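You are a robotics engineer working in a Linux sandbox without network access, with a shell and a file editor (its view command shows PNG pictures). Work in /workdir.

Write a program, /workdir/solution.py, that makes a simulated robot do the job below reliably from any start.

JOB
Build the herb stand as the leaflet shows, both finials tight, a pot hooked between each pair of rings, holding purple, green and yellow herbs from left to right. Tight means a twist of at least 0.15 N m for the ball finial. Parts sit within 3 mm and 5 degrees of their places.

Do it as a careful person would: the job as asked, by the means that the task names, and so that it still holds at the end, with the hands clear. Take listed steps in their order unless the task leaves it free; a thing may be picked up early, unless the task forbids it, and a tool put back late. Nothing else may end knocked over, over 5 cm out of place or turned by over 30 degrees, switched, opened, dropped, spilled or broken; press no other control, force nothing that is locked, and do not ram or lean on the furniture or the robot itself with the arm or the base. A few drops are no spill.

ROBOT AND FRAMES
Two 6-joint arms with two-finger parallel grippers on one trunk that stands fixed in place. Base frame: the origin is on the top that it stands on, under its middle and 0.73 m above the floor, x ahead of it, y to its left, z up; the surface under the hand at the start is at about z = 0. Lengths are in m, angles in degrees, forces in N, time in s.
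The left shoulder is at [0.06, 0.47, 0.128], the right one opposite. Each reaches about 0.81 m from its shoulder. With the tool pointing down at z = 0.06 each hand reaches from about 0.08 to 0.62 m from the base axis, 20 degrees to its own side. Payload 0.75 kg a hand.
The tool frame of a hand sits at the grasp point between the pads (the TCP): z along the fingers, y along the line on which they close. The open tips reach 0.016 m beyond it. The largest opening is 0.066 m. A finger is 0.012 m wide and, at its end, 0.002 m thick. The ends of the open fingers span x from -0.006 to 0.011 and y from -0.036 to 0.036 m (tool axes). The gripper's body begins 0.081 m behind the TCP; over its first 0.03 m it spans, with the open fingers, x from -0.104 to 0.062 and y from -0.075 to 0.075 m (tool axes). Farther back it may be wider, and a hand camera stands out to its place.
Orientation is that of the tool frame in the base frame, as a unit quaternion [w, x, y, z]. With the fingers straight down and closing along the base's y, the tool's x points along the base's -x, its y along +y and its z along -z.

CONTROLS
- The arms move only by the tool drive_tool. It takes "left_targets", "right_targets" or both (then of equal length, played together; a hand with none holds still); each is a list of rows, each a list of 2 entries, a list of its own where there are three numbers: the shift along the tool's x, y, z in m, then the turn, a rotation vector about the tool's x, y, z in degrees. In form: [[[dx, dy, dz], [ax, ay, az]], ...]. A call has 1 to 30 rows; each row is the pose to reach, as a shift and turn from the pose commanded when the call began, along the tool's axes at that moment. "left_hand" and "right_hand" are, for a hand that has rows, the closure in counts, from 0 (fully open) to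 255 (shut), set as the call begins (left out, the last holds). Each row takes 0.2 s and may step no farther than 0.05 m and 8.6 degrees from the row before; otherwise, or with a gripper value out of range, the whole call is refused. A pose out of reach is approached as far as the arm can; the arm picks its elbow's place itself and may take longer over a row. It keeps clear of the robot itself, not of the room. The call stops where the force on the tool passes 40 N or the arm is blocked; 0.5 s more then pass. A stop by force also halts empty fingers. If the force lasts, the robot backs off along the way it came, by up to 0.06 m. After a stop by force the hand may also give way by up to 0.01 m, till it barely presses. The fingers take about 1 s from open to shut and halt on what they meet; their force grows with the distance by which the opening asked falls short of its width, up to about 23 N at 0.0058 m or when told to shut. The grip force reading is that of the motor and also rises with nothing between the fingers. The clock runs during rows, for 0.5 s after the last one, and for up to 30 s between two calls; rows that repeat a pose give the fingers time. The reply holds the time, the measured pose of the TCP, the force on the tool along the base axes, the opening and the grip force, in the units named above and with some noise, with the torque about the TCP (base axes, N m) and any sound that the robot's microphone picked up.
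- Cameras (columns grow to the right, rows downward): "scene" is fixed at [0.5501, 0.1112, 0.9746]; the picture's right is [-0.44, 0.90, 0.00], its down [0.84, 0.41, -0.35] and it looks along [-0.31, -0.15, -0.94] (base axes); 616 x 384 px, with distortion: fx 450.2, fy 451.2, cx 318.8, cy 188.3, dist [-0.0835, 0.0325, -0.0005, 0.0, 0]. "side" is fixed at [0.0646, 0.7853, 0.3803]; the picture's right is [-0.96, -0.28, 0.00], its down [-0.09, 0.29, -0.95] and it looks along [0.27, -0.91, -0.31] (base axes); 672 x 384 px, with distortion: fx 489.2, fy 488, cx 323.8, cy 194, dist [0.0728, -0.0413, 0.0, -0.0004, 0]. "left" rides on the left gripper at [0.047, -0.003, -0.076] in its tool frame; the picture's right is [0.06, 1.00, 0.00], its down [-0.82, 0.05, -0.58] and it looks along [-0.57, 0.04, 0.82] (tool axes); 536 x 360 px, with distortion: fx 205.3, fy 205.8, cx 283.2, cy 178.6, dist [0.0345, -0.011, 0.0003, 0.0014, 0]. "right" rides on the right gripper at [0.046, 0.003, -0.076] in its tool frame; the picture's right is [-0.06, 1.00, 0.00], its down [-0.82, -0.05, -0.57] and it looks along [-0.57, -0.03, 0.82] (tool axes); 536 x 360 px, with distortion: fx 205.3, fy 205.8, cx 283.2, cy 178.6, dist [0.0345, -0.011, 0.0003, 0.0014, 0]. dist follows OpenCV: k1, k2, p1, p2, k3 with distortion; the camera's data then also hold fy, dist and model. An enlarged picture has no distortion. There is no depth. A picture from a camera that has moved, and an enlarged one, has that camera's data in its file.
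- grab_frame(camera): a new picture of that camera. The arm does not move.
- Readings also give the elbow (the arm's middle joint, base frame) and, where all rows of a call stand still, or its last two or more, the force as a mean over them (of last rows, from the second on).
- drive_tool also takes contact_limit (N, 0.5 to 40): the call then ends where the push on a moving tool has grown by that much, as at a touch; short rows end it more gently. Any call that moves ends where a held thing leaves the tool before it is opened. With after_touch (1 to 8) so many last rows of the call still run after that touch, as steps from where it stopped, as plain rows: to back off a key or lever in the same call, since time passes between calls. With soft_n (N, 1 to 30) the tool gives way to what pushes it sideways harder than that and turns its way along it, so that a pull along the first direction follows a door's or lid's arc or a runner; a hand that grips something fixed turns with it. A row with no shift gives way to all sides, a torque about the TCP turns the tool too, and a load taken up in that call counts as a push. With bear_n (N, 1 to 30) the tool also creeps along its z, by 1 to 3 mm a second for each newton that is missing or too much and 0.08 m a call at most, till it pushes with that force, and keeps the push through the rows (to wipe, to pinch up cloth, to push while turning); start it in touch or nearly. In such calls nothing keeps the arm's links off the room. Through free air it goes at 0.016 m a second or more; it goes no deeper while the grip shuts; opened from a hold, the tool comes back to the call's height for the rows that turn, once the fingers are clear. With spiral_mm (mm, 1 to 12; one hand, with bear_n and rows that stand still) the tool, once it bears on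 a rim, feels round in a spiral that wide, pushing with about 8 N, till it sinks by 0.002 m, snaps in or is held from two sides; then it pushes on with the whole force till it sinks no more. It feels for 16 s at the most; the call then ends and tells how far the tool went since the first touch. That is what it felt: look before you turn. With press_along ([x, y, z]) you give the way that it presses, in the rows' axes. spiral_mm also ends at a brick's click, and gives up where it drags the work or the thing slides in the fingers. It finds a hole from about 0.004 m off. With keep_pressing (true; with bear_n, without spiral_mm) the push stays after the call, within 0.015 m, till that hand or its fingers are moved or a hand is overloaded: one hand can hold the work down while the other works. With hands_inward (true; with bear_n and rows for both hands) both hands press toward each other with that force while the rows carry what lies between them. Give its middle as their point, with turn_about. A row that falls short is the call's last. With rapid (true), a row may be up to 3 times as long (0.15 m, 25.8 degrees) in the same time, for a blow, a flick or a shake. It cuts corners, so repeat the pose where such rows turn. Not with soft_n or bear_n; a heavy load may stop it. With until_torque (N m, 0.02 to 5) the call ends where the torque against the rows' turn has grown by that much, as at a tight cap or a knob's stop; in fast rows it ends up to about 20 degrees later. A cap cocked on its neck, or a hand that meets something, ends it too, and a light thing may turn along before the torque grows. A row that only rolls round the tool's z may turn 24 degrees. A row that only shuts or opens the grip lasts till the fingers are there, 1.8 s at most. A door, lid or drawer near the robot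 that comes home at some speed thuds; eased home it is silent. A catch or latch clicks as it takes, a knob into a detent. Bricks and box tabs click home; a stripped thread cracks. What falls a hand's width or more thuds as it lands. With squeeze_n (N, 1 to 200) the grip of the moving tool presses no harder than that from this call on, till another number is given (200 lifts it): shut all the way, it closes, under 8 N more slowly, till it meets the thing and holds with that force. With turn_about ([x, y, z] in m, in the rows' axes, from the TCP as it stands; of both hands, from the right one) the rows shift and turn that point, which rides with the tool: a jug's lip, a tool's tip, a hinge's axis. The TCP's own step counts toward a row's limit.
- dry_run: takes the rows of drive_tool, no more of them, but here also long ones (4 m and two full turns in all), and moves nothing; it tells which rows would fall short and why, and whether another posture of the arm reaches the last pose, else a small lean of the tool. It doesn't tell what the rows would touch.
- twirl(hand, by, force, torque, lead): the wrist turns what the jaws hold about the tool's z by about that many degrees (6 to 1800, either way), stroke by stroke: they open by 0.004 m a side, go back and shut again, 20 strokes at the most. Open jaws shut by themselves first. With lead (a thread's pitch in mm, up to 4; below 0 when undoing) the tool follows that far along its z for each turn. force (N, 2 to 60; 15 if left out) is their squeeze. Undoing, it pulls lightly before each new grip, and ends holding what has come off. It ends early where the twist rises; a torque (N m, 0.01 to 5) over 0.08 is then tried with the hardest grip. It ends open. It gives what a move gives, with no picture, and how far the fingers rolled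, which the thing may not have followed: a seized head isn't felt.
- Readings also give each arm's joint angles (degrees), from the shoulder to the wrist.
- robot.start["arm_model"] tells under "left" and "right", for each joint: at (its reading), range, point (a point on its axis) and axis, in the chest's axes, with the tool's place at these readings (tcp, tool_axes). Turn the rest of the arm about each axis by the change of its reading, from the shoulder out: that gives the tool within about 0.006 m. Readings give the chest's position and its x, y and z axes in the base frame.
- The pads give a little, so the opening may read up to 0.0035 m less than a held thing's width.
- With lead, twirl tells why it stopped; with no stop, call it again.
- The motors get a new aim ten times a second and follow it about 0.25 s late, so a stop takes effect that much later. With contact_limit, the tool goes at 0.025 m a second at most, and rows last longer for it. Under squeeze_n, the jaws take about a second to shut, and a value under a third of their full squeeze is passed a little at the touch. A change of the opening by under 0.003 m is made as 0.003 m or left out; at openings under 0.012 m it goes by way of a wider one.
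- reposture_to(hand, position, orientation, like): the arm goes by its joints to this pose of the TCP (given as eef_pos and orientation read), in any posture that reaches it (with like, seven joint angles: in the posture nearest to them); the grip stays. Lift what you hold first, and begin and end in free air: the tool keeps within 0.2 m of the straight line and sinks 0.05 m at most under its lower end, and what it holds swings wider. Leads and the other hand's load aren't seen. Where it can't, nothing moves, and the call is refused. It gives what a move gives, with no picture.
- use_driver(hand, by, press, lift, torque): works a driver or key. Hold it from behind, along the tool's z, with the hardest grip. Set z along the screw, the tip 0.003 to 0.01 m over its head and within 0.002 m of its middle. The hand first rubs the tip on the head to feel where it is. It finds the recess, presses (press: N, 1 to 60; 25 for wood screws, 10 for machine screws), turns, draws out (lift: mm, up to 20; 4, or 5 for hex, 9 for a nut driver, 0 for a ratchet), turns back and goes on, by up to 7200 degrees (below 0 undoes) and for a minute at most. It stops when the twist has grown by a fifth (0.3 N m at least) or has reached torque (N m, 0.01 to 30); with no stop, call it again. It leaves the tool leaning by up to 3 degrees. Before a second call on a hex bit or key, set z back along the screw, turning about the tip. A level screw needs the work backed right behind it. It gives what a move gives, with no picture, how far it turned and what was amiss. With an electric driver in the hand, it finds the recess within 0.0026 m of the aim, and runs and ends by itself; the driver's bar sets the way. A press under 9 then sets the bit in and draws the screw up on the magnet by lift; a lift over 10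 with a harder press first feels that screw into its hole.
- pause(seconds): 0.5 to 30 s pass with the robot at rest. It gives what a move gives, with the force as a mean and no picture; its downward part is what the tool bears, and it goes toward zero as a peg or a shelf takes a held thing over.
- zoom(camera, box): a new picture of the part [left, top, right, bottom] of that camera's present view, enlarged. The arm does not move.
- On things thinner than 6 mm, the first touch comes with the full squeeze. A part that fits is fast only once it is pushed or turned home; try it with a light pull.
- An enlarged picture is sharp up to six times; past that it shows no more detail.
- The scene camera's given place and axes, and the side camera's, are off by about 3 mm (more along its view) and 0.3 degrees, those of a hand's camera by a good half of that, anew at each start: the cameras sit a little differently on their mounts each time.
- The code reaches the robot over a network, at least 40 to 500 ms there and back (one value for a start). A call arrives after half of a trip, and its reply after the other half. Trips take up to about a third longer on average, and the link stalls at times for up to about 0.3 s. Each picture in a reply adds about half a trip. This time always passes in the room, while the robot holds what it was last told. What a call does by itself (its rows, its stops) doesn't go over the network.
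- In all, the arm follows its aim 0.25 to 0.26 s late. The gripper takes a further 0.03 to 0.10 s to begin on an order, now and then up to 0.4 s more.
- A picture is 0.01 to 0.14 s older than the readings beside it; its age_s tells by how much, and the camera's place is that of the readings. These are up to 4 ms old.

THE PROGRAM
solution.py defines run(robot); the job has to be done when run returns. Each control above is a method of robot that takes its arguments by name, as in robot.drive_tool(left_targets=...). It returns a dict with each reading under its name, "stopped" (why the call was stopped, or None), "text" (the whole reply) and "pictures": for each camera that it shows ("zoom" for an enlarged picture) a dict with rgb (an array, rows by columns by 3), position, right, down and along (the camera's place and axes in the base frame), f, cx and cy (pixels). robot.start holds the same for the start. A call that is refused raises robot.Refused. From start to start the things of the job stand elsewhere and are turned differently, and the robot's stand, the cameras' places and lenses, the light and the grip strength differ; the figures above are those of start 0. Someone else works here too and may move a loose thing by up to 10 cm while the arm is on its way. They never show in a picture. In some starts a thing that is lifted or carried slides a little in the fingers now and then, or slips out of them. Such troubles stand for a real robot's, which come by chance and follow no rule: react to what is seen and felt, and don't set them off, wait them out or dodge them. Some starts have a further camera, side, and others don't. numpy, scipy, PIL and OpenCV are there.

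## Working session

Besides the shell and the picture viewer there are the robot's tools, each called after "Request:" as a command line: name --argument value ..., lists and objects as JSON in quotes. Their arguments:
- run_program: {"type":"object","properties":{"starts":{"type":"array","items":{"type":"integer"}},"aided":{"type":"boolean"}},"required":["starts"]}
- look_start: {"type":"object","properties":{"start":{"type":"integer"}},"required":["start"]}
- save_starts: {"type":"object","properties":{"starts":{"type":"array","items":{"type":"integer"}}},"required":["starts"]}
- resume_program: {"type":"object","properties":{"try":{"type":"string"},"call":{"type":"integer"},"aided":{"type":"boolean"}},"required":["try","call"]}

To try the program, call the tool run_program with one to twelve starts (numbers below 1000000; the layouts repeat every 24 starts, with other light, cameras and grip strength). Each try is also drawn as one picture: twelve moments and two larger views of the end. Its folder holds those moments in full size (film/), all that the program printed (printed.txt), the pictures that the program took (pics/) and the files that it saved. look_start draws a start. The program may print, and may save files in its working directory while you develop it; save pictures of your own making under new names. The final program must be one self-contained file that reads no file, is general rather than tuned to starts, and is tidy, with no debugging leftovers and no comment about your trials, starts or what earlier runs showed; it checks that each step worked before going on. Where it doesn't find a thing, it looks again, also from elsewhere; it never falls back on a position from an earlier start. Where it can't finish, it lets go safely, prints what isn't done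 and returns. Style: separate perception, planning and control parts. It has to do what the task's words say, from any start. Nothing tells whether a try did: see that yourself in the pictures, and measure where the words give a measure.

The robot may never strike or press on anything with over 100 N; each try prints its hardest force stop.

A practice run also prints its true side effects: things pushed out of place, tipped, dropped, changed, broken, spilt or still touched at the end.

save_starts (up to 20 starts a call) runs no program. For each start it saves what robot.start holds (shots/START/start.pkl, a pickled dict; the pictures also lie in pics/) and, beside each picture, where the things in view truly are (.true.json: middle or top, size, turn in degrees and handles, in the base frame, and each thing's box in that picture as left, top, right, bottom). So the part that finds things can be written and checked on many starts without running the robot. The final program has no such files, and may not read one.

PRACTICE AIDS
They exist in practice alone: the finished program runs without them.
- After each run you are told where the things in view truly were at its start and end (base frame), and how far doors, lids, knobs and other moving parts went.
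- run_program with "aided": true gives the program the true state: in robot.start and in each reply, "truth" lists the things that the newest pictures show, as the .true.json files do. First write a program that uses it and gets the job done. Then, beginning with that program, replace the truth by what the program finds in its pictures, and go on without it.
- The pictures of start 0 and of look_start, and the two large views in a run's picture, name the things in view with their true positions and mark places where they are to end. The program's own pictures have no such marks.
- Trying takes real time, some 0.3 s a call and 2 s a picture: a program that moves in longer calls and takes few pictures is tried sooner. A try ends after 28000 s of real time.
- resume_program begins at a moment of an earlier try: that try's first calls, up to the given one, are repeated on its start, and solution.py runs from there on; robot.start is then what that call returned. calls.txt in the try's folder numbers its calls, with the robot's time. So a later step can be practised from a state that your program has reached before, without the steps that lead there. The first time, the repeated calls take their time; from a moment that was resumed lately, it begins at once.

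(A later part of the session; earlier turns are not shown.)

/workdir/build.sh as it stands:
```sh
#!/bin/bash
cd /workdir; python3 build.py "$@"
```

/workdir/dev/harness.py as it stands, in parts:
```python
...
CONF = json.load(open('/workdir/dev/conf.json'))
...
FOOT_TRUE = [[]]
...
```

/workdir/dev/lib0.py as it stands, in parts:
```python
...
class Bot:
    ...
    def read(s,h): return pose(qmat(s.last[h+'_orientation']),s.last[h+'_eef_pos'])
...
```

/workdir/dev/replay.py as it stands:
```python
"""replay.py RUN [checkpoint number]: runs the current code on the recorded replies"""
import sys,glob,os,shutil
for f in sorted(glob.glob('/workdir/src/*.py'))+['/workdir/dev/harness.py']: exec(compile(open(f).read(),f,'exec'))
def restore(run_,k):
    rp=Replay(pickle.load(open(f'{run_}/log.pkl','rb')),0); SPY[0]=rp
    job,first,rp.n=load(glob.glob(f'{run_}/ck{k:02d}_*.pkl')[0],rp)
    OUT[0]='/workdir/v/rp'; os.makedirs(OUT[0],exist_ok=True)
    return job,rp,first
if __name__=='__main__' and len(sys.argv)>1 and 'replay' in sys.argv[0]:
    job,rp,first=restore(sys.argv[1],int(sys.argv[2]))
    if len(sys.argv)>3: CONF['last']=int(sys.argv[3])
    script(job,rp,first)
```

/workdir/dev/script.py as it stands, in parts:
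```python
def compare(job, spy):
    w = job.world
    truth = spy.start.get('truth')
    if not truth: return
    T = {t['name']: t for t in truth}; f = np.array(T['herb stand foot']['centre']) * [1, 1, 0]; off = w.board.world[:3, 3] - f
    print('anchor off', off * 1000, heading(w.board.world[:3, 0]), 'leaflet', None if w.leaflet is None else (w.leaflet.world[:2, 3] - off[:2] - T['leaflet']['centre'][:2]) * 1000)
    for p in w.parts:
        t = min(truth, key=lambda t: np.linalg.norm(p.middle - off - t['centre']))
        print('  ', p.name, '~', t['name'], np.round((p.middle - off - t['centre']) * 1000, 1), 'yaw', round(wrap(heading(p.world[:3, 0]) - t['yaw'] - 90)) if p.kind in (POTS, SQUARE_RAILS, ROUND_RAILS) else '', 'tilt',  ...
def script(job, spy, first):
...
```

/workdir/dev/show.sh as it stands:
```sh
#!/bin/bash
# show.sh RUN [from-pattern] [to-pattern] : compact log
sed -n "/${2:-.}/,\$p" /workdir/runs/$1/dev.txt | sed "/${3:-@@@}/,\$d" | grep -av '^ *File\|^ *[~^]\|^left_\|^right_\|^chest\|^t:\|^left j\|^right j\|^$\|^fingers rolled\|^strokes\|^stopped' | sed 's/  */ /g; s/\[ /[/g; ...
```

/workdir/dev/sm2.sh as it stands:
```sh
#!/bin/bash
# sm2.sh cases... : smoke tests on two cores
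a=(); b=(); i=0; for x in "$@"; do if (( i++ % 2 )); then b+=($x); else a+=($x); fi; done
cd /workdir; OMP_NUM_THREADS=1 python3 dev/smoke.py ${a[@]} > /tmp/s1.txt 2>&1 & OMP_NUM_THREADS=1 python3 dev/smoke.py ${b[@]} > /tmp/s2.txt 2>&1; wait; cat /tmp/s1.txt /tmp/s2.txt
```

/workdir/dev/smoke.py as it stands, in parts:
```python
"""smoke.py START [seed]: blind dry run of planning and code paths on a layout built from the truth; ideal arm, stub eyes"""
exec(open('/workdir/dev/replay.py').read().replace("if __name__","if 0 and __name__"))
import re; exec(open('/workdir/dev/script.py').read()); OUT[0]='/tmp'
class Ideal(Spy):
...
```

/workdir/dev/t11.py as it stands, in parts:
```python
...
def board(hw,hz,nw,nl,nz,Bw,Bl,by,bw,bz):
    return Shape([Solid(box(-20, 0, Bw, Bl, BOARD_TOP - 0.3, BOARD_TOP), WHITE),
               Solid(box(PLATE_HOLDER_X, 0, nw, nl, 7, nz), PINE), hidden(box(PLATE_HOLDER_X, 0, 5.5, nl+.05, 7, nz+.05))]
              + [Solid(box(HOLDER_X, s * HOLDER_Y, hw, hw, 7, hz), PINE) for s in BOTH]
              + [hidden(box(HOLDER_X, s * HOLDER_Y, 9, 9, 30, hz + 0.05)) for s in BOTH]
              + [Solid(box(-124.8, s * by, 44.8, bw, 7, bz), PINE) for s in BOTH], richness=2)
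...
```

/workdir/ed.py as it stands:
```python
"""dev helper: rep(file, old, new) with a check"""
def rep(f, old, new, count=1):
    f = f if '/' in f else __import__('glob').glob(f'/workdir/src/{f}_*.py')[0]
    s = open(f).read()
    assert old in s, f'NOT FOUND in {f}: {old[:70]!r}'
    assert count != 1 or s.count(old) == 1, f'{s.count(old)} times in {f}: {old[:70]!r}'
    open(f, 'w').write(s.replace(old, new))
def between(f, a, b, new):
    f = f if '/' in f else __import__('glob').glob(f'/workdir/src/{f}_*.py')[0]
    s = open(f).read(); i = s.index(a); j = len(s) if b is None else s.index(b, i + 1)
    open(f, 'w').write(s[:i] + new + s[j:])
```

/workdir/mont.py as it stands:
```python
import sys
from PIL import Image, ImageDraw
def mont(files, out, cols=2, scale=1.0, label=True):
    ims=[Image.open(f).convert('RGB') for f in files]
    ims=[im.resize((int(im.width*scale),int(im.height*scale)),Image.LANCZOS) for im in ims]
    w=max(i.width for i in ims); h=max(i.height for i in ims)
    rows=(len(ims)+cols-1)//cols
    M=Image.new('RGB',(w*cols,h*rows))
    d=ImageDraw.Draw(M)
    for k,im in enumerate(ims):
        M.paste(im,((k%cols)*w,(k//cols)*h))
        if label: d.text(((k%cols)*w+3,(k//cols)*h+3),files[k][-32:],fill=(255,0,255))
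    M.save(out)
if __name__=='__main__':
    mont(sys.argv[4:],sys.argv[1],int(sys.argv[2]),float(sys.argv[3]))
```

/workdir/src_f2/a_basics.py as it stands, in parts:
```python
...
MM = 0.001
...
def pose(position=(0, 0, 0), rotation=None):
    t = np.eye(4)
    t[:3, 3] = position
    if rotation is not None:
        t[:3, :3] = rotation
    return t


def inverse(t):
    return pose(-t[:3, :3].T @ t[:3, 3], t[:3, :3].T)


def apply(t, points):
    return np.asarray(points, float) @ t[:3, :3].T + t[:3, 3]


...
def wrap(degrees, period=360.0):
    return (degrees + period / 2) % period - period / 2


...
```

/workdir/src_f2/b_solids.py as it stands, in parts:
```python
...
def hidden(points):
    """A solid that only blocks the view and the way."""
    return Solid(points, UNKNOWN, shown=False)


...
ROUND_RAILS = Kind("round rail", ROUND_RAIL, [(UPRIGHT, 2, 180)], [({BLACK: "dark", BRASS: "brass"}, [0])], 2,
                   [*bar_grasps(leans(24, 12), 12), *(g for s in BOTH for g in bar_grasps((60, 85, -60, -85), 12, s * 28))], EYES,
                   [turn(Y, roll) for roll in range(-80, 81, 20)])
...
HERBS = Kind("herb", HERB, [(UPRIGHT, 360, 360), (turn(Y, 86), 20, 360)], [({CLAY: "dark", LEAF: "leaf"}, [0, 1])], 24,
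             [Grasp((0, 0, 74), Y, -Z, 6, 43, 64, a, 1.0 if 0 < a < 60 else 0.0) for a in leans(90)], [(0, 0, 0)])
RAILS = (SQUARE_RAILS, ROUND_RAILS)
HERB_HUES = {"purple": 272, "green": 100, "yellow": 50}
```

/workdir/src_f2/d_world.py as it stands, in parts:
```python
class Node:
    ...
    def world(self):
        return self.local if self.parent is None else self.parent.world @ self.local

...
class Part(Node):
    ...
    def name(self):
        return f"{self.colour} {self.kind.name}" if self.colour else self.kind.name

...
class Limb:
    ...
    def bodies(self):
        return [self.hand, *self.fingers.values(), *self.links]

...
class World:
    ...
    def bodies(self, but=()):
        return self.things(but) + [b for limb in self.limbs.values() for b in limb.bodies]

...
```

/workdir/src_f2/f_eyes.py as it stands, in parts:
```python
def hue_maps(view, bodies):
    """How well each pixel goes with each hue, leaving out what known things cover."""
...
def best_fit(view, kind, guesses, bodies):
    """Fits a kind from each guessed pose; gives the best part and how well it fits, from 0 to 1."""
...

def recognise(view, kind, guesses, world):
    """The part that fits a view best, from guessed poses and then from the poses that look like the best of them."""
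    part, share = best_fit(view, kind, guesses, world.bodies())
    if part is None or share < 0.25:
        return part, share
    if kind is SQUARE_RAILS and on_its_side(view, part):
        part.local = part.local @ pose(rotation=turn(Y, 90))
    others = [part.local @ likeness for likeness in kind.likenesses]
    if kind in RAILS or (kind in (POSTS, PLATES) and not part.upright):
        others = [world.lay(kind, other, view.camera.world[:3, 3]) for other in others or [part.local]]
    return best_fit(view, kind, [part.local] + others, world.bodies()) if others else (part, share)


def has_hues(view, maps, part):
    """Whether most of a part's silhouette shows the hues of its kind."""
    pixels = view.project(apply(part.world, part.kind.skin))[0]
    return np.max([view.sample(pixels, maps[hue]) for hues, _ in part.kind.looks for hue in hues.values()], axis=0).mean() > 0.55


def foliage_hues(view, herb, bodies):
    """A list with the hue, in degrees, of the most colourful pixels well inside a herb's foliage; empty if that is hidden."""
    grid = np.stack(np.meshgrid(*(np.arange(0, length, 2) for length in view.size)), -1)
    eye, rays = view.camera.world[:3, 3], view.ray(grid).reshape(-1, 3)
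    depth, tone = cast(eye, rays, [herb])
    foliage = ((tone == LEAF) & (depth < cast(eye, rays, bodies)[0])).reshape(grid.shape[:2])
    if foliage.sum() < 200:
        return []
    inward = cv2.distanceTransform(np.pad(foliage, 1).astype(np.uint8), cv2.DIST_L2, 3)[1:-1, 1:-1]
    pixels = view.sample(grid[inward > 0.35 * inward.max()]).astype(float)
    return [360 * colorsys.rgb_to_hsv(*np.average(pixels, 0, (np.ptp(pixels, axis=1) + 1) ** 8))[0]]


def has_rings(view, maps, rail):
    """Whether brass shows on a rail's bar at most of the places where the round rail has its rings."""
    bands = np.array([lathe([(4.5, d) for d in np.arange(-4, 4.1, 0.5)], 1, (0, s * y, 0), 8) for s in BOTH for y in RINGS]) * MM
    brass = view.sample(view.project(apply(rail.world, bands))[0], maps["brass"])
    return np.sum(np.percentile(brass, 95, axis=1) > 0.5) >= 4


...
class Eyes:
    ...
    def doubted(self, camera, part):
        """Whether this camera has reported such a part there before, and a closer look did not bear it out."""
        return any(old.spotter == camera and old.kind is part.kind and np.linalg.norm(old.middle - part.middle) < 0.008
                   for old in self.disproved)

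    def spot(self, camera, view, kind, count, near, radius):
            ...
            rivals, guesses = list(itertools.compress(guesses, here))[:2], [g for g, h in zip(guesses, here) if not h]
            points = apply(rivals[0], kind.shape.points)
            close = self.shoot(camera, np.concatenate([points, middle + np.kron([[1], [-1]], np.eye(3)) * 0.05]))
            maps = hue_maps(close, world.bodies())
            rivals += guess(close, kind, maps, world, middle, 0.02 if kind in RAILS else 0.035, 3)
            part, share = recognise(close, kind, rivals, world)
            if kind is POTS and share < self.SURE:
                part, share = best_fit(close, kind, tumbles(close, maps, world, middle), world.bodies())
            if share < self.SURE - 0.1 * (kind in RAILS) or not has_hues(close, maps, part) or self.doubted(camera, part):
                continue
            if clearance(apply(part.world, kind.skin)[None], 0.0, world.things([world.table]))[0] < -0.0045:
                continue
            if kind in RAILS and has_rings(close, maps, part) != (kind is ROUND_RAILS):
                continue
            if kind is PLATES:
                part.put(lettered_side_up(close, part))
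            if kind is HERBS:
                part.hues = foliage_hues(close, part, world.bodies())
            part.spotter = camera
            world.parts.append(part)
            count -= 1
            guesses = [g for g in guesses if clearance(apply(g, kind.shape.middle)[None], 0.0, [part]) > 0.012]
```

```bash
cd /workdir && W=150 dev/show.sh 042_start279 "step 5 " "step 6 " | head -50; grep -an "purple\|COLOUR" runs/042_start260/dev.txt | cut -c1-150 | head -20
```

```text
=== step 5 rrail at call 346 t 524.2
 [348] foot [0.1 -0. -0. ] r[-0. -0. -0.1] scene says [-0. -0.3 -0. ] r[-0. -0. -0.] 0.99
 [354] presence finial None
 [355] presence pot None
 [357] presence rrail 0.6882352941176471
ROUTE rrail at [159. 105. 24.] tilt 26 spare 1.0: ('left', 7, 1.6, 'direct')
 [360] l d0.3/0.19 m 0.93 | rrail 0.89/358 d1.2/8.6 E(-0.3 88.5 0.0 t35/11)
 [363] l d0.3/0.11 m 0.76 | rrail 0.84/178 d0.1/1.0 E(-0.2 88.5 0.1 t36/11)
 settle 2.7/4.8 -> 0.88/1.3 in 6
 gripped 8.8 32.7
 [372] l d0.3/0.11 m 0.63 | rrail 0.81/156 d1.6/0.4 E(-0.6 88.5 1.0 t36/13)
 watcher True [-143. -78. 146.]
 [380] missed rrail: 0.72/782
IN HAND rrail False d0.0/0.0 E(2.0 88.2 0.1 t0/50)
 [380] l d0.6/0.19 r d0.7/0.05 m 0.88 | rrail UNSEEN E(2.3 88.5 0.2 t0/50) | post 0.87/39 d0.0/0.0 | post 0.91/106 d0.7/0.3
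 [386] missed rrail: 0.72/779
IN HAND rrail False d0.0/0.0 E(2.7 87.9 1.2 t0/50)
 [386] l d0.8/0.08 r d1.0/0.17 m 0.87 | rrail UNSEEN E(2.9 87.9 1.1 t0/50) | post 0.82/40 d0.0/0.0 | post 0.87/110 d0.1/0.1
rrail: the rrail is not to be seen in the left hand
 [390] foot [0.3 -0. -0. ] r[-0. -0. -0.] scene says [0.1 -0.5 -0. ] r[-0. -0. -0.] 0.99
 [396] presence finial None
 [397] presence pot None
 [400] l d1.4/0.10 m 0.85 | rrail 0.78/162 d1.3/2.3 E(0.9 89.6 0.7 t1/51)
 settle 3.2/6.7 -> 1.78/0.1 in 1
 sink 6.1 went 1.3 F [-0.6, 1.1, 11.4]
 [405] l d0.5/0.21 m 0.81 | rrail 0.83/164 d4.6/7.5 E(0.5 86.7 -1.2 t7/54)
 [407] foot [-0.1 0. -0. ] r[-0. -0. -0.] scene says [0.1 -0.5 -0. ] r[-0. -0. -0.] 0.99
 [413] presence finial None
 [414] presence pot None
 [416] presence rrail 0.526829268292683
ROUTE rrail at [161. 11. 25.] tilt 7 spare 1.0: ('right', 10, 1.3, 'direct')
 [419] missed rrail: 0.74/306
 [419] r d0.6/0.16 m 0.92 | rrail UNSEEN E(0.5 86.7 -1.2 t7/54)
rrail: the rrail is not where it was
 [421] foot [0.1 0.4 -0. ] r[-0. -0. -0.] scene says [0.1 -0.5 -0. ] r[-0. -0. -0.] 0.99
 [427] presence finial None
 [428] presence pot None
SEARCH [429] {'rrail': 1}
 [431] recognise rrail 0.87 [161. -76. 25.] tilt 54 head -2 E(-0.6 -0.9 -1.0 t54/54)
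ROUTE rrail at [161. -76. 25.] tilt 54 spare 1.0: ('left', 95, 6.5, 'OVER [204. 16. 220.] tilt 25')
 [434] l d0.5/0.06 m 0.82 | rrail 0.90/355 d2.3/2.8 E(-0.0 0.8 0.6 t57/54)
 [437] l d0.4/0.06 m 0.81 | rrail 0.90/154 d0.4/1.4 E(0.0 0.3 0.6 t58/54)
 settle 5.0/6.7 -> 0.65/0.5 in 5
 gripped 10.9 33.1
 [445] l d0.6/0.04 m 0.75 | rrail 0.89/130 d0.4/0.7 E(-0.2 -0.1 0.5 t57/55)
 [447] l d1.0/0.13 m 0.92 | rrail 0.91/79 d0.7/0.3 E(0.2 -0.7 -1.0 t25/23)
 [451] l d0.5/0.11 r d1.6/0.11 m 0.93 | rrail 0.85/164 d0.6/0.4 E(0.3 -0.1 -0.4 t25/23)
 [454] l d0.5/0.08 r d0.5/0.12 m 0.86 | rrail 0.85/135 d0.1/0.4 E(0.2 -0.3 -0.6 t26/23)
 settle 1.1/2.3 -> 0.58/1.0 in 3
 gripped 9.1 33.0
27:   purple herb ~ purple lavender bunch [-0.1 -0.1  0.9] yaw  tilt 86 88 [93.]
147:   [425] presence purple herb 0.7204301075268817
173:   [483] presence purple herb 0.7419354838709677
229:   [602] presence purple herb 0.7391304347826086
285:   [718] presence purple herb 0.7391304347826086
333:   [831] presence purple herb 0.7391304347826086
357:=== step 11 purple herb at call 886 t 1283.7
359:   [889] presence purple herb 0.7391304347826086
360:ROUTE purple herb at [ 212. -330.   31.] tilt 86 spare 1.0: None
361:ROUTE purple herb at [ 212. -330.   31.] tilt 86 spare 0.5: None
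362:CONFIRM purple herb
364:   [895] look r d1.0/0.22 marks 0.92 | purple herb 0.80/213 d2.9/3.3 E(1.9 -0.2 1.2 t86/88)
365:ROUTE purple herb at [ 215. -330.   31.] tilt 86 spare 0.5: ('right', 10, 5.0, 'direct')
366:   [900] look r d1.3/0.22 marks 0.97 | purple herb 0.78/122 d2.9/1.5 E(4.6 -0.4 1.9 t87/88)
367:COLOUR True purple herb [ 93. 269. 269.]
368:   [904] look r d0.8/0.11 marks 0.98 | purple herb 0.85/74 d2.1/1.0 E(4.9 1.7 1.6 t87/88)
371:   [908] look r d1.2/0.08 marks 1.00 | purple herb 0.95/43 d0.5/1.3 E(2.8 1.2 2.5 t87/90)
373:   [916] look r d3.2/0.37 l d0.8/0.11 marks 0.95 | purple herb 0.82/288 d2.4/5.8 E(0.5 -0.2 1.6 t6/5) | pot 0.82/271 d0.3/0.1
375:   [924] look r d1.0/0.25 l d0.2/0.07 marks 0.94 | purple herb 0.84/338 d0.5/0.1 E(0.3 0.3 2.5 t1/1) | pot 0.83/275 d0.1/0.2
379:   [934] look r d1.3/0.20 l d0.4/0.10 marks 0.92 | purple herb 0.95/247 d1.6/0.1 E(-0.1 0.2 0.3 t1/1) | pot 0.84/287 d0.2/0.1
```

```bash
cd /workdir && grep -a "recognise.*rail" runs/042_start279/dev.txt | head; ls runs/042_start279/ov | head -20 | tr '\n' ' '; o=runs/042_start272/ov; rm -f v/m.png; python3 mont.py v/m.png 3 0.8 $o/1089_rec0.jpg $o/1092_miss1.jpg $o/1096_rec0.jpg $o/1103_rec0.jpg $o/1106_miss0.jpg $o/1106_miss1.jpg $o/1152_rec0.jpg $o/1156_look1.jpg $o/1163_miss1.jpg; awk '/SEARCH \[1165/{f=1} f' runs/042_start272/dev.txt | cut -c1-150 | grep -av "E([0-9-]\{3,\}\.\|86/2)" | sed -n 8,40p
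```

```text
   [20] recognise round rail 0.41 [215.  20.  24.] tilt 80 head -180
   [21] recognise round rail 0.66 [159. -11.  24.] tilt 30 head -180
   [22] recognise round rail 0.31 [215. -28.  24.] tilt 39 head 180
   [23] recognise round rail 0.28 [215. -62.  25.] tilt 2 head -180
   [24] recognise round rail 0.25 [214. -72.  22.] tilt 3 head 179
   [25] recognise round rail 0.29 [215. 114.  26.] tilt 43 head 2
   [26] recognise square rail 0.69 [217.  17.  25.] tilt 1 head -180
   [44] recognise round rail 0.30 [  79. -174.   14.] tilt 86 head -2
   [45] recognise round rail 0.33 [ 375. -402.   17.] tilt 35 head 19
   [46] recognise round rail 0.13 [411. 251.  16.] tilt 2 head 81
006_look0.jpg 011_look0.jpg 015_look0.jpg 017_look0.jpg 020_rec0.jpg 021_rec0.jpg 022_rec0.jpg 023_rec0.jpg 024_rec0.jpg 025_rec0.jpg 026_rec0.jpg 027_rec0.jpg 028_rec0.jpg 029_rec0.jpg 030_rec0.jpg 031_rec0.jpg 032_rec0.jpg 033_rec0.jpg 034_rec0.jpg 035_rec0.jpg    [1175] recognise herb 0.73 [  91. -189.   23.] tilt 86 head -140 E(-2.1 -1.2 1.1 t86/90)
   [1181] recognise herb 0.71 [  99. -189.   23.] tilt 86 head 40 E(6.2 -1.5 0.8 t86/90)
   [1182] recognise herb 0.77 [  94. -195.   23.] tilt 86 head -140 E(0.6 -7.1 1.0 t86/90)
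   [1183] recognise herb 0.63 [ 100. -188.   23.] tilt 86 head -160 E(6.5 -0.0 0.7 t86/90)
   [1184] recognise herb 0.74 [  94. -195.   23.] tilt 86 head -140 E(0.5 -7.4 1.0 t86/90)
   [1185] recognise herb 0.50 [ 116. -171.   23.] tilt 86 head -160 E(23.1 16.7 0.6 t86/90)
   [1188] look l d0.3/0.09 marks 0.99
   [1192] look l d0.6/0.08 marks 0.93
   [1199] look l d0.7/0.22 marks 0.96
   [1204] look l d0.5/0.12 marks 0.98
   [1209] recognise herb 0.69 [  95. -177.   23.] tilt 86 head 60 E(2.1 10.4 0.9 t86/90)
   [1210] recognise herb 0.64 [  99. -180.   23.] tilt 86 head 60 E(5.9 7.9 0.9 t86/90)
   [1211] recognise herb 0.51 [ 102. -175.   23.] tilt 86 head -140 E(9.1 12.5 0.9 t86/90)
   [1214] look r d0.6/0.18 marks 0.98
   [1219] recognise herb 0.55 [  96. -192.   23.] tilt 86 head -140 E(2.7 -4.0 1.0 t86/90)
   [1220] recognise herb 0.25 [ 122. -162.   23.] tilt 86 head 60 E(28.8 25.1 1.0 t86/90)
   [1223] look r d0.6/0.13 marks 0.90
   [1232] look r d0.9/0.18 marks 0.96
   [1238] look r d0.8/0.11 marks 0.98
   [1240] recognise herb 0.69 [  93. -187.   22.] tilt 87 head -140 E(0.2 0.4 0.4 t87/90)
ROUTE yellow herb at [  93. -187.   22.] tilt 87 spare 1.0: ('right', 3, 5.6, 'direct')
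   [1245] look r d0.9/0.15 marks 1.00 | yellow herb 0.81/206 d3.9/1.7 E(-1.4 -3.2 0.2 t88/90)
COLOUR True yellow herb [53. 52. 52.]
   [1249] look r d1.8/0.10 marks 1.00 | yellow herb 0.89/112 d1.3/0.9 E(-2.4 -4.0 0.4 t89/90)
   settle 0.4/5.2 -> 0.57/0.3 in 3
   gripped 42.3 29.8
   [1255] look r d1.0/0.06 marks 1.00 | yellow herb 0.75/71 d3.9/3.8 E(-2.0 -4.2 -2.7 t86/90)
   watcher True [-128.  206.  130.]
   [1262] look r d1.5/0.17 l d1.2/0.34 marks 0.95 | yellow herb 0.86/240 d5.6/1.8 E(-0.2 0.7 0.4 t3/3) | pot 0.86/184 d0.2/0.2
   settle 1.2/1.9 -> 0.99/1.1 in 3
   sink 9.1 went 9.2 F [-0.1, 0.7, 2.0]
   [1270] look r d0.4/0.13 l d0.2/0.09 marks 0.94 | yellow herb 0.93/168 d0.5/0.5 E(0.3 0.4 1.0 t2/2) | pot 0.86/147 d0.3/0.0
   gate True [-4.43]
```

View /workdir/v/m.png

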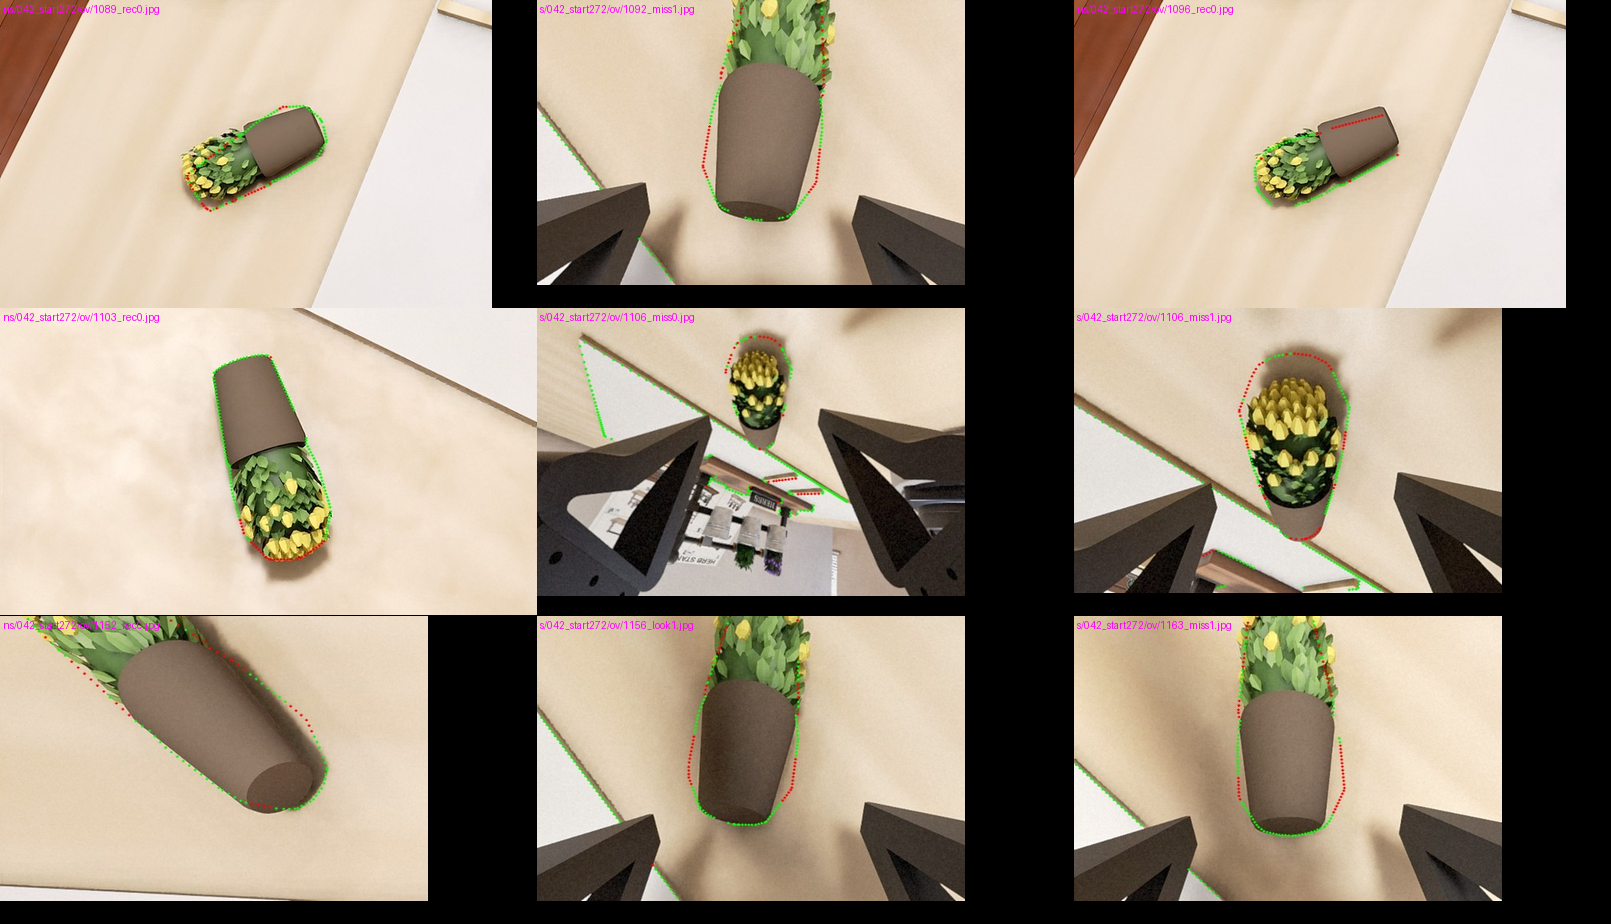

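```bash
cd /workdir && grep -a "recognise.*rail\|round rail ~" runs/042_start279/dev.txt | sed -n 7,30p; o=runs/042_start279/ov; n=$(grep -a "recognise round rail.* 10[0-9]\. " runs/042_start279/dev.txt | head -1 | sed 's/.*\[\([0-9]*\)\] rec.*/\1/'); echo $n; rm -f v/m.png; python3 mont.py v/m.png 2 1.1 $o/021_rec0.jpg $o/$(printf %03d $n)_rec0.jpg $o/360_look0.jpg $o/360_look1.jpg; sed -n 195,223p src/b_solids.py
```

```text
   [26] recognise square rail 0.69 [217.  17.  25.] tilt 1 head -180
   [44] recognise round rail 0.30 [  79. -174.   14.] tilt 86 head -2
   [45] recognise round rail 0.33 [ 375. -402.   17.] tilt 35 head 19
   [46] recognise round rail 0.13 [411. 251.  16.] tilt 2 head 81
   [47] recognise round rail 0.10 [420. 205.  16.] tilt 1 head 98
   [48] recognise round rail 0.10 [498. 206.   8.] tilt 3 head 104
   [49] recognise round rail 0.38 [ 393. -464.   16.] tilt 84 head 27
   [53] recognise round rail 0.67 [159. -11.  24.] tilt 34 head -180
   [54] recognise round rail 0.69 [159. 105.  24.] tilt 26 head 0
   round rail ~ round rail [-0.9 89.1  0.1] yaw 0 tilt 26 11 []
   [431] recognise round rail 0.87 [161. -76.  25.] tilt 54 head -2 E(-0.6 -0.9 -1.0 t54/54)
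54
def bar_grasps(rolls, width, along=0):
    """Grasps of a rail's bar from sides that are rolled about its length; a deep one holds better, a narrow one needs less room."""
    for depth, opening, tilts, cost in ((6, 34, leans(20, 10), 0), (10, 34, leans(40, 10), 0.3), (12, width + 7, leans(30), 1.5)):
        for roll, lean in itertools.product(rolls, tilts):
            yield Grasp((0, along, 0), turn(Y, roll) @ X, turn(Y, roll) @ -Z, depth, width, opening, lean, cost + abs(wrap(roll, 90)) / 60)


def edge_grasps():
    """Grasps of a plate that lies flat, across its height and near one end, with just the tips of the fingers."""
    for s, t, lean in itertools.product(BOTH, BOTH, leans(30)):
        depth = 17.1 - (1.7 - 5 * math.sin(abs(lean) * DEG)) / math.cos(lean * DEG)
        yield Grasp((0, s * 28, 18), t * Z, X, depth, 36, 52, lean, abs(lean) / 30)


UPRIGHT = np.eye(3)
EYES = [(0, s * SOCKET_Y, 0) for s in BOTH]
DARK, SHINY = {BLACK: "dark"}, {STEEL: "shiny", RIM: "shiny", HOLLOW: "shiny"}
FOOT_KIND = Kind("foot", FOOT, [(UPRIGHT, 6, 180)], [({BROWN: "brown"}, [0])], 1, [], [(0, 0, 0)])
POSTS = Kind("post", POST, [(UPRIGHT, 45, 90), (turn(Y, 85.5), 6, 360), (turn(Y, 93.2), 6, 360)], [(DARK, [0, 1, 2])], 4,
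             [Grasp((0, 0, 95), Y, -Z, 6, 14, 36, a, max(0, -a) / 30) for a in leans(60)]
             + [Grasp((0, 0, z), Y, -Z, 12, 14, 26, s * a, 1 + abs(z - 95) / 60)
                for z in (12, 38, 95, 118) for s in BOTH for a in (50, 62, 90)],
             box(0, 0, 7, 7, 0, 0)[::2])
PLATES = Kind("name plate", PLATE, [(UPRIGHT, 6, 180), (turn(Y, 90), 10, 180)], [(DARK, [0, 1])], 2,
              [Grasp((0, 0, 28), X, -Z, 9, 6, 28, a) for a in leans(45)] + list(edge_grasps()), [(0, s * 43, 0) for s in BOTH])
SQUARE_RAILS = Kind("square rail", SQUARE_RAIL, [(UPRIGHT, 2, 180)], [(DARK, [0])], 2,
                    [*bar_grasps([0], 12), *(g for s in BOTH for g in bar_grasps((90, -90), 16, s * 28))], EYES)
ROUND_RAILS = Kind("round rail", ROUND_RAIL, [(UPRIGHT, 2, 180)], [({BLACK: "dark", BRASS: "brass"}, [0])], 2,
                   [*bar_grasps(leans(24, 12), 12), *(g for s in BOTH for g in bar_grasps((60, 85, -60, -85), 12, s * 28))], EYES,
```

View /workdir/v/m.png

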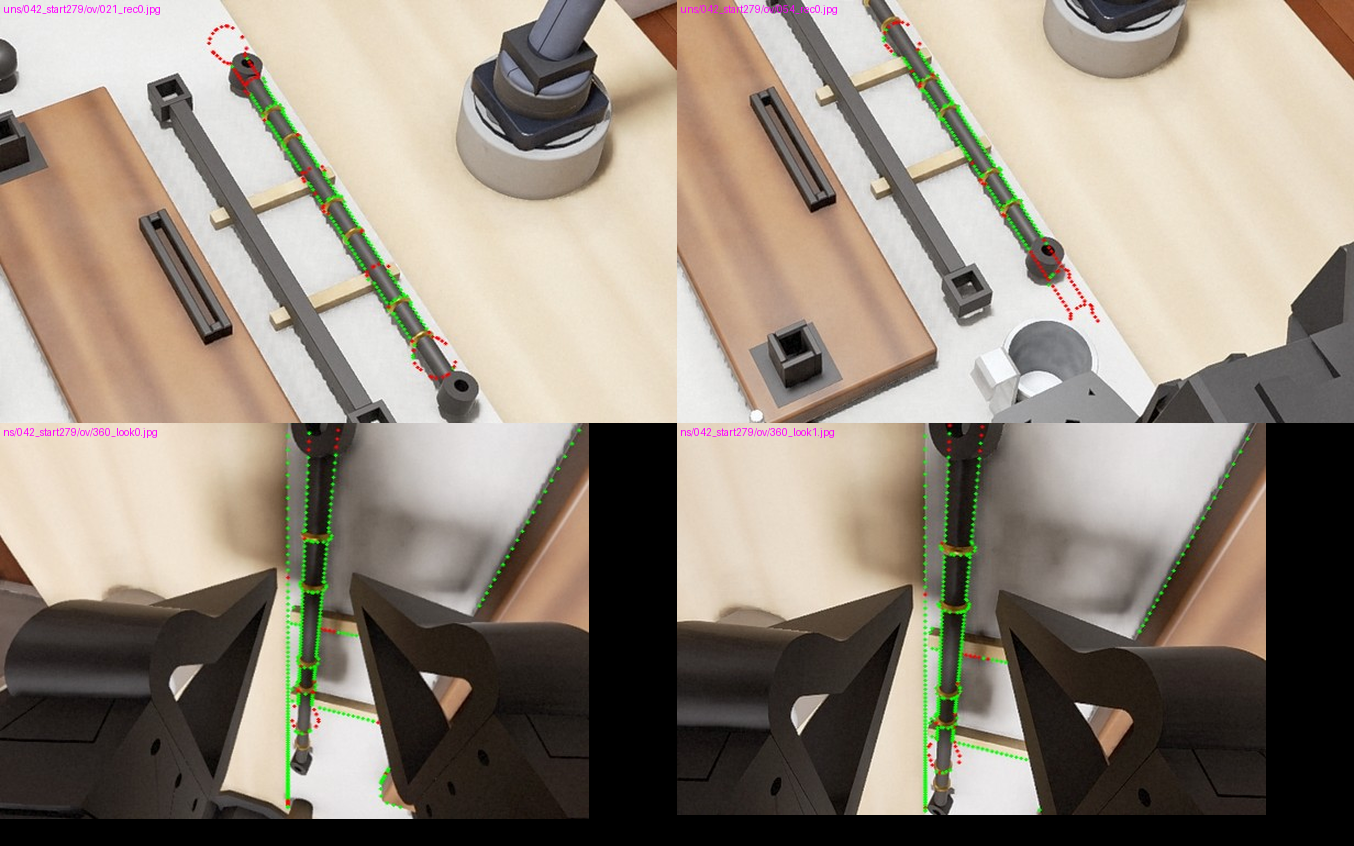

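```bash
cd /workdir && rm -rf src_042 && cp -r src src_042 && python3 - <<'E'
exec(open('/workdir/ed.py').read())
rep('f','''    part, share = best_fit(view, kind, guesses, world.bodies())
    if part is None or share < 0.25:
        return part, share
''','''    part, share = best_fit(view, kind, guesses, world.bodies())
    if kind in RAILS and share >= 0.25:
        part, share = best_fit(view, kind, [part.local @ pose(Y * along * MM) for along in range(-100, 101, 10)], world.bodies())
    if share < 0.25:
        return part, share
''')
rep('f','''            if kind is HERBS:
                part.hues = foliage_hues(close, part, world.bodies())
''','''            if kind is HERBS:
                part.hues = foliage_hues(close, part, world.bodies())
                if any(abs(wrap(hue)) < CUP_HUE for hue in part.hues):
                    continue
''')
rep('b','''HERB_HUES = {"purple": 272, "green": 100, "yellow": 50}
''','''HERB_HUES = {"purple": 272, "green": 100, "yellow": 50}
CUP_HUE = 33  # A hue this close to red is that of a herb's brown cup, not of its foliage.
''')
rep('f','''        """Whether this camera has reported such a part there before, and a closer look did not bear it out."""
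        return any(old.spotter == camera and old.kind is part.kind and np.linalg.norm(old.middle - part.middle) < 0.008
                   for old in self.disproved)
''','''        """Whether this camera has reported such a part lying like that before, and a closer look did not bear it out."""
        return any(old.spotter == camera and old.kind is part.kind and np.linalg.norm(old.middle - part.middle) < 0.008
                   and old.world[:3, 2] @ part.world[:3, 2] > 0 for old in self.disproved)
''')
rep('f','''    """A list with the hue, in degrees, of the most colourful pixels well inside a herb's foliage; empty if that is hidden."""
''','''    """Votes for the hue, in degrees, of the most colourful pixels well inside a herb's foliage.

    There are none if the foliage is hidden, and fewer for a lying herb, whose flowers may be turned away.
    """
''')
rep('f','''    return [360 * colorsys.rgb_to_hsv(*np.average(pixels, 0, (np.ptp(pixels, axis=1) + 1) ** 8))[0]]
''','''    hue = 360 * colorsys.rgb_to_hsv(*np.average(pixels, 0, (np.ptp(pixels, axis=1) + 1) ** 8))[0]
    return [hue] * (3 if herb.upright else 1)
''')
E
cat > dev/t69.py <<'E'
"""new recognise against old, on recorded rail views"""
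import sys,glob,re
RUN=sys.argv[1]; CKS=list(map(int,sys.argv[2:])) or [0]
src=open('/workdir/dev/replay.py').read().replace("if __name__","if 0 and __name__").replace('/workdir/src/','/workdir/src_042/')
exec(src); exec(open('/workdir/dev/script.py').read()); DROPS.clear()
save_fit=lambda *a,**k:None
new=open('/workdir/src/f_eyes.py').read(); exec(new[new.index('def recognise'):new.index('def has_hues')].replace('def recognise','def recognise2'))
_r=recognise; out=[]
def E(w,p):
    T=[t for t in rp.truth if p.kind.name in t['name']]
    if not FOOT_TRUE[0]: FOOT_TRUE[0]=[t for n in sorted(rp.all) for t in (rp.all[n][3].get('truth') or []) if t['name']=='herb stand foot'][:1]
    if not T: return '?'
    return np.round((apply(inverse(w.board.world),p.middle)+np.array(FOOT_TRUE[0][0]['centre'])*[1,1,0]-T[0]['centre'])*1000).astype(int)
def recognise(view,kind,guesses,world):
    p,s=_r(view,kind,guesses,world)
    if kind in RAILS and s>=.2:
        t=time.time(); q,s2=recognise2(view,kind,guesses,world); t=time.time()-t
        if max(s,s2)>=.5:
            maps=hue_maps(view,world.bodies()); ok=lambda p,s: s>=.5 and has_hues(view,maps,p) and has_rings(view,maps,p)==(kind is ROUND_RAILS)
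            out.append(f'{RUN[-8:]} {rp.n} {kind.name[:2]} old {s:.2f} {E(world,p)} {"OK" if ok(p,s) else "--"} new {s2:.2f} {E(world,q)} {"OK" if ok(q,s2) else "--"} {t:.0f}s')
    return p,s
so=sys.stdout; sys.stdout=io.StringIO()
for ck in CKS:
    job,rp,first=restore('runs/'+RUN,ck); CONF['last']=ck; CONF['cap']=1e9; job.scout.__dict__.setdefault('missed',[])
    for p in job.world.parts: p.__dict__.setdefault('hues',[])
    try: script(job,rp,first)
    except Exception as e: out.append(f'{RUN} end {e!r}'[:90])
print('\n'.join(out),file=so)
E
(for r in runs/042_*; do echo "${r#runs/} 0"; done; echo "042_start279 5"; echo "042_start254 5"; echo "037_start172 4"; echo "037_start175 5") | OMP_NUM_THREADS=1 xargs -P 2 -L1 python3 dev/t69.py
```

```text
start254 20 ro old 0.94 [-2  1  0] OK new 0.95 [-2  1  0] OK 1s
start254 21 sq old 0.67 [-1  1 -1] OK new 0.67 [-1  1 -1] OK 1s
start259 20 ro old 0.85 [-2  0  0] OK new 0.84 [-1  0  0] OK 1s
start259 21 sq old 0.69 [-1  0 -1] OK new 0.68 [-1  0 -1] OK 1s
start266 22 ro old 0.99 [ 1  0 -1] OK new 0.99 [ 1  0 -1] OK 1s
start266 23 sq old 1.00 [ 1  0 -2] OK new 0.99 [ 1  0 -2] OK 1s
start260 19 ro old 0.85 [-1  0  0] OK new 0.85 [-1  0  0] OK 1s
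start260 20 sq old 0.87 [-1  0  0] OK new 0.87 [-1  0  0] OK 1s
start272 22 ro old 1.00 [ 2 -1  0] OK new 1.00 [ 1 -1  0] OK 1s
start272 23 sq old 0.97 [ 1  0 -2] OK new 0.97 [ 1  0 -2] OK 1s
start276 20 ro old 0.91 [-1 -2 -1] OK new 0.91 [-1 -2 -1] OK 1s
start276 21 sq old 0.87 [-1 -2  0] OK new 0.86 [-1 -2  0] OK 1s
start277 19 ro old 0.99 [ 2 -1  0] OK new 0.99 [ 2 -1  0] OK 1s
start277 20 sq old 0.99 [ 2 -1 -1] OK new 0.99 [ 2 -1 -1] OK 1s
start281 19 ro old 0.99 [-2  1  0] OK new 0.98 [-2  0  0] OK 1s
start281 20 sq old 1.00 [-2  0 -1] -- new 1.00 [-2  0 -1] -- 1s
start281 21 sq old 0.40 [  -2 -117   -1] -- new 0.64 [ -2 -34 -10] -- 1s
start281 22 sq old 0.55 [ -2 -45  -2] -- new 0.98 [-2  0 -1] OK 1s
start281 23 sq old 0.47 [-3 68 -3] -- new 0.99 [-2  0 -1] OK 1s
start281 24 sq old 0.39 [ -3 111  -1] -- new 0.98 [-2  0 -1] -- 1s
start281 42 sq old 0.42 [  0 -43  -2] -- new 0.56 [-1 -2 -1] -- 1s
start281 50 sq old 1.00 [-2  0 -1] -- new 1.00 [-2  0 -1] -- 1s
start281 58 sq old 0.97 [ 0  0 -1] OK new 0.97 [ 0  0 -1] OK 1s
start279 21 ro old 0.66 [ -1 -27   0] -- new 0.91 [-1  1  0] OK 1s
start279 26 sq old 0.69 [-1  1 -1] OK new 0.69 [-1  1 -1] OK 1s
start279 53 ro old 0.67 [ -1 -27   0] -- new 0.91 [-1  2  0] OK 1s
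start279 54 ro old 0.69 [-1 90  0] OK new 0.92 [-1  1  0] OK 1s
start282 19 ro old 0.90 [-1 -1  0] OK new 0.90 [-1 -1  0] OK 1s
start282 20 sq old 0.93 [-1 -1  1] OK new 0.94 [-1 -1  0] OK 1s
start285 20 ro old 0.90 [-1 -1 -1] OK new 0.91 [-1 -1 -1] OK 1s
start285 21 sq old 0.72 [-1 -1  0] OK new 0.72 [-1 -1  0] OK 1s
start287 21 ro old 0.90 [1 0 0] OK new 0.94 [1 0 0] OK 1s
start287 22 sq old 0.92 [2 0 1] OK new 0.91 [2 0 0] OK 1s
start254 447 ro old 0.97 [0 2 0] OK new 0.97 [0 1 0] OK 1s
start279 431 ro old 0.87 [-1 -1 -1] OK new 0.88 [-1 -1 -2] OK 1s
start172 330 sq old 1.00 [0 1 1] OK new 1.00 [0 1 1] OK 1s
start175 357 ro old 0.99 [0 1 0] OK new 0.99 [0 1 0] OK 1s
```

```bash
cd /workdir && sed -i 's|{"OK" if ok(q,s2) else "--"} {t:.0f}s|{"OK" if ok(q,s2) else "--"} hues {np.max([view.sample(view.project(apply(q.world, q.kind.skin))[0], maps[h]) for hs, _ in kind.looks for h in hs.values()], axis=0).mean():.2f} rings {has_rings(view,maps,q)}|' dev/t69.py && (echo "042_start281 0"; echo "042_start259 0") | OMP_NUM_THREADS=1 xargs -P 2 -L1 python3 dev/t69.py; o=runs/042_start281/ov; rm -f v/m.png; python3 mont.py v/m.png 2 1 $o/020_rec0.jpg $o/021_rec0.jpg
```

```text
start259 20 ro old 0.85 [-2  0  0] OK new 0.84 [-1  0  0] OK hues 0.88 rings True
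start259 21 sq old 0.69 [-1  0 -1] OK new 0.68 [-1  0 -1] OK hues 0.82 rings False
start281 19 ro old 0.99 [-2  1  0] OK new 0.98 [-2  0  0] OK hues 0.85 rings True
start281 20 sq old 1.00 [-2  0 -1] -- new 1.00 [-2  0 -1] -- hues 0.55 rings False
start281 21 sq old 0.40 [  -2 -117   -1] -- new 0.64 [ -2 -34 -10] -- hues 0.44 rings False
start281 22 sq old 0.55 [ -2 -45  -2] -- new 0.98 [-2  0 -1] OK hues 0.55 rings False
start281 23 sq old 0.47 [-3 68 -3] -- new 0.99 [-2  0 -1] OK hues 0.58 rings False
start281 24 sq old 0.39 [ -3 111  -1] -- new 0.98 [-2  0 -1] -- hues 0.47 rings False
start281 42 sq old 0.42 [  0 -43  -2] -- new 0.56 [-1 -2 -1] -- hues 0.49 rings False
start281 50 sq old 1.00 [-2  0 -1] -- new 1.00 [-2  0 -1] -- hues 0.55 rings False
start281 58 sq old 0.97 [ 0  0 -1] OK new 0.97 [ 0  0 -1] OK hues 0.72 rings False
```

View /workdir/v/m.png

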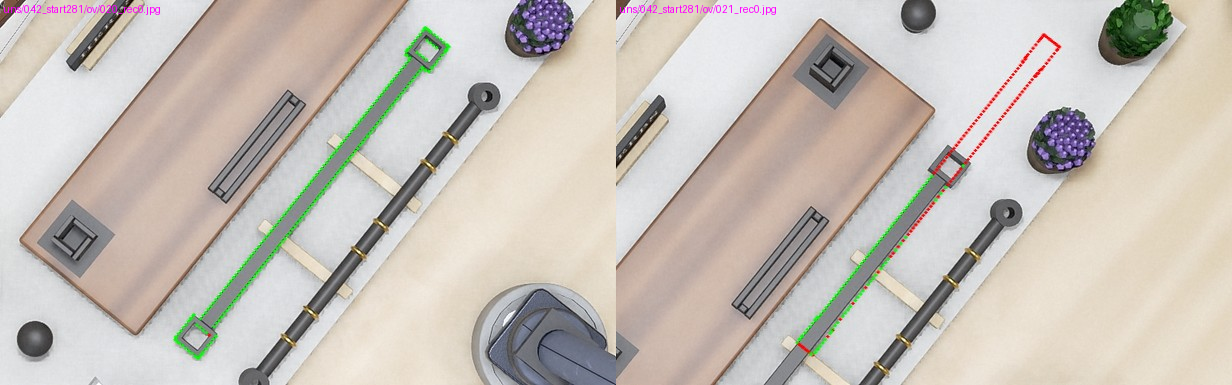

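```bash
cd /workdir && python3 - <<'E'
exec(open('/workdir/ed.py').read())
rep('f','''            if share < self.SURE - 0.1 * (kind in RAILS) or not has_hues(close, maps, part) or self.doubted(camera, part):
                continue
''','''            if share < self.SURE - 0.1 * (kind in RAILS) or self.doubted(camera, part):
                continue
            if not has_hues(close, maps, part) and not (kind in RAILS and share > 0.9):
                continue
''')
E
awk 'length>140' src/*.py; ./build.sh && cat > dev/t70.py <<'E'
import sys
RUN,ck=sys.argv[1],int(sys.argv[2])
exec(open('/workdir/dev/replay.py').read().replace("if __name__","if 0 and __name__")); exec(open('/workdir/dev/script.py').read()); DROPS.clear()
save_fit=lambda *a,**k:None
_fh=foliage_hues
def foliage_hues(*a):
    h=_fh(*a); print('   hues',np.round(h)); return h
job,rp,first=restore('runs/'+RUN,ck); CONF['last']=ck; CONF['cap']=1e9
try: script(job,rp,first)
except Exception as e: print('end',repr(e))
E
OMP_NUM_THREADS=1 python3 dev/t70.py 042_start272 13 | cut -c1-140 | grep -a "hues\|recog\|SEARCH\|end\|COLOUR" & OMP_NUM_THREADS=1 python3 dev/t70.py 042_start279 0 | cut -c1-140 | grep -a "hues\|rail\|end" | head -14 > /tmp/a.txt; wait; cat /tmp/a.txt; dev/sm2.sh 1 3 | cut -c1-150
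```

```text
2856 lines
   hues [46.]
COLOUR True yellow herb [52. 46. 46.]
   hues [52.]
COLOUR True yellow herb [52. 46. 46. 52. 52.]
SEARCH [1087] {'herb': 1}
   [1089] recognise herb 0.69 [  99. -189.   23.] tilt 86 head 40 E(6.1 -1.8 0.8 t86/90)
   hues [26.]
end AssertionError('replay diverged at 1090: drive_tool vs zoom')
   [20] recognise round rail 0.40 [215.  19.  24.] tilt 80 head 175
   [21] recognise round rail 0.91 [159.  17.  24.] tilt 16 head -180
   [22] recognise square rail 0.65 [217.  17.  25.] tilt 1 head 0
   hues [102.]
   hues [52. 52. 52.]
end AssertionError('replay diverged at 52: grab_frame vs zoom')
--- 1 None cpu 32 t 749
--- 3 None cpu 58 t 802
```

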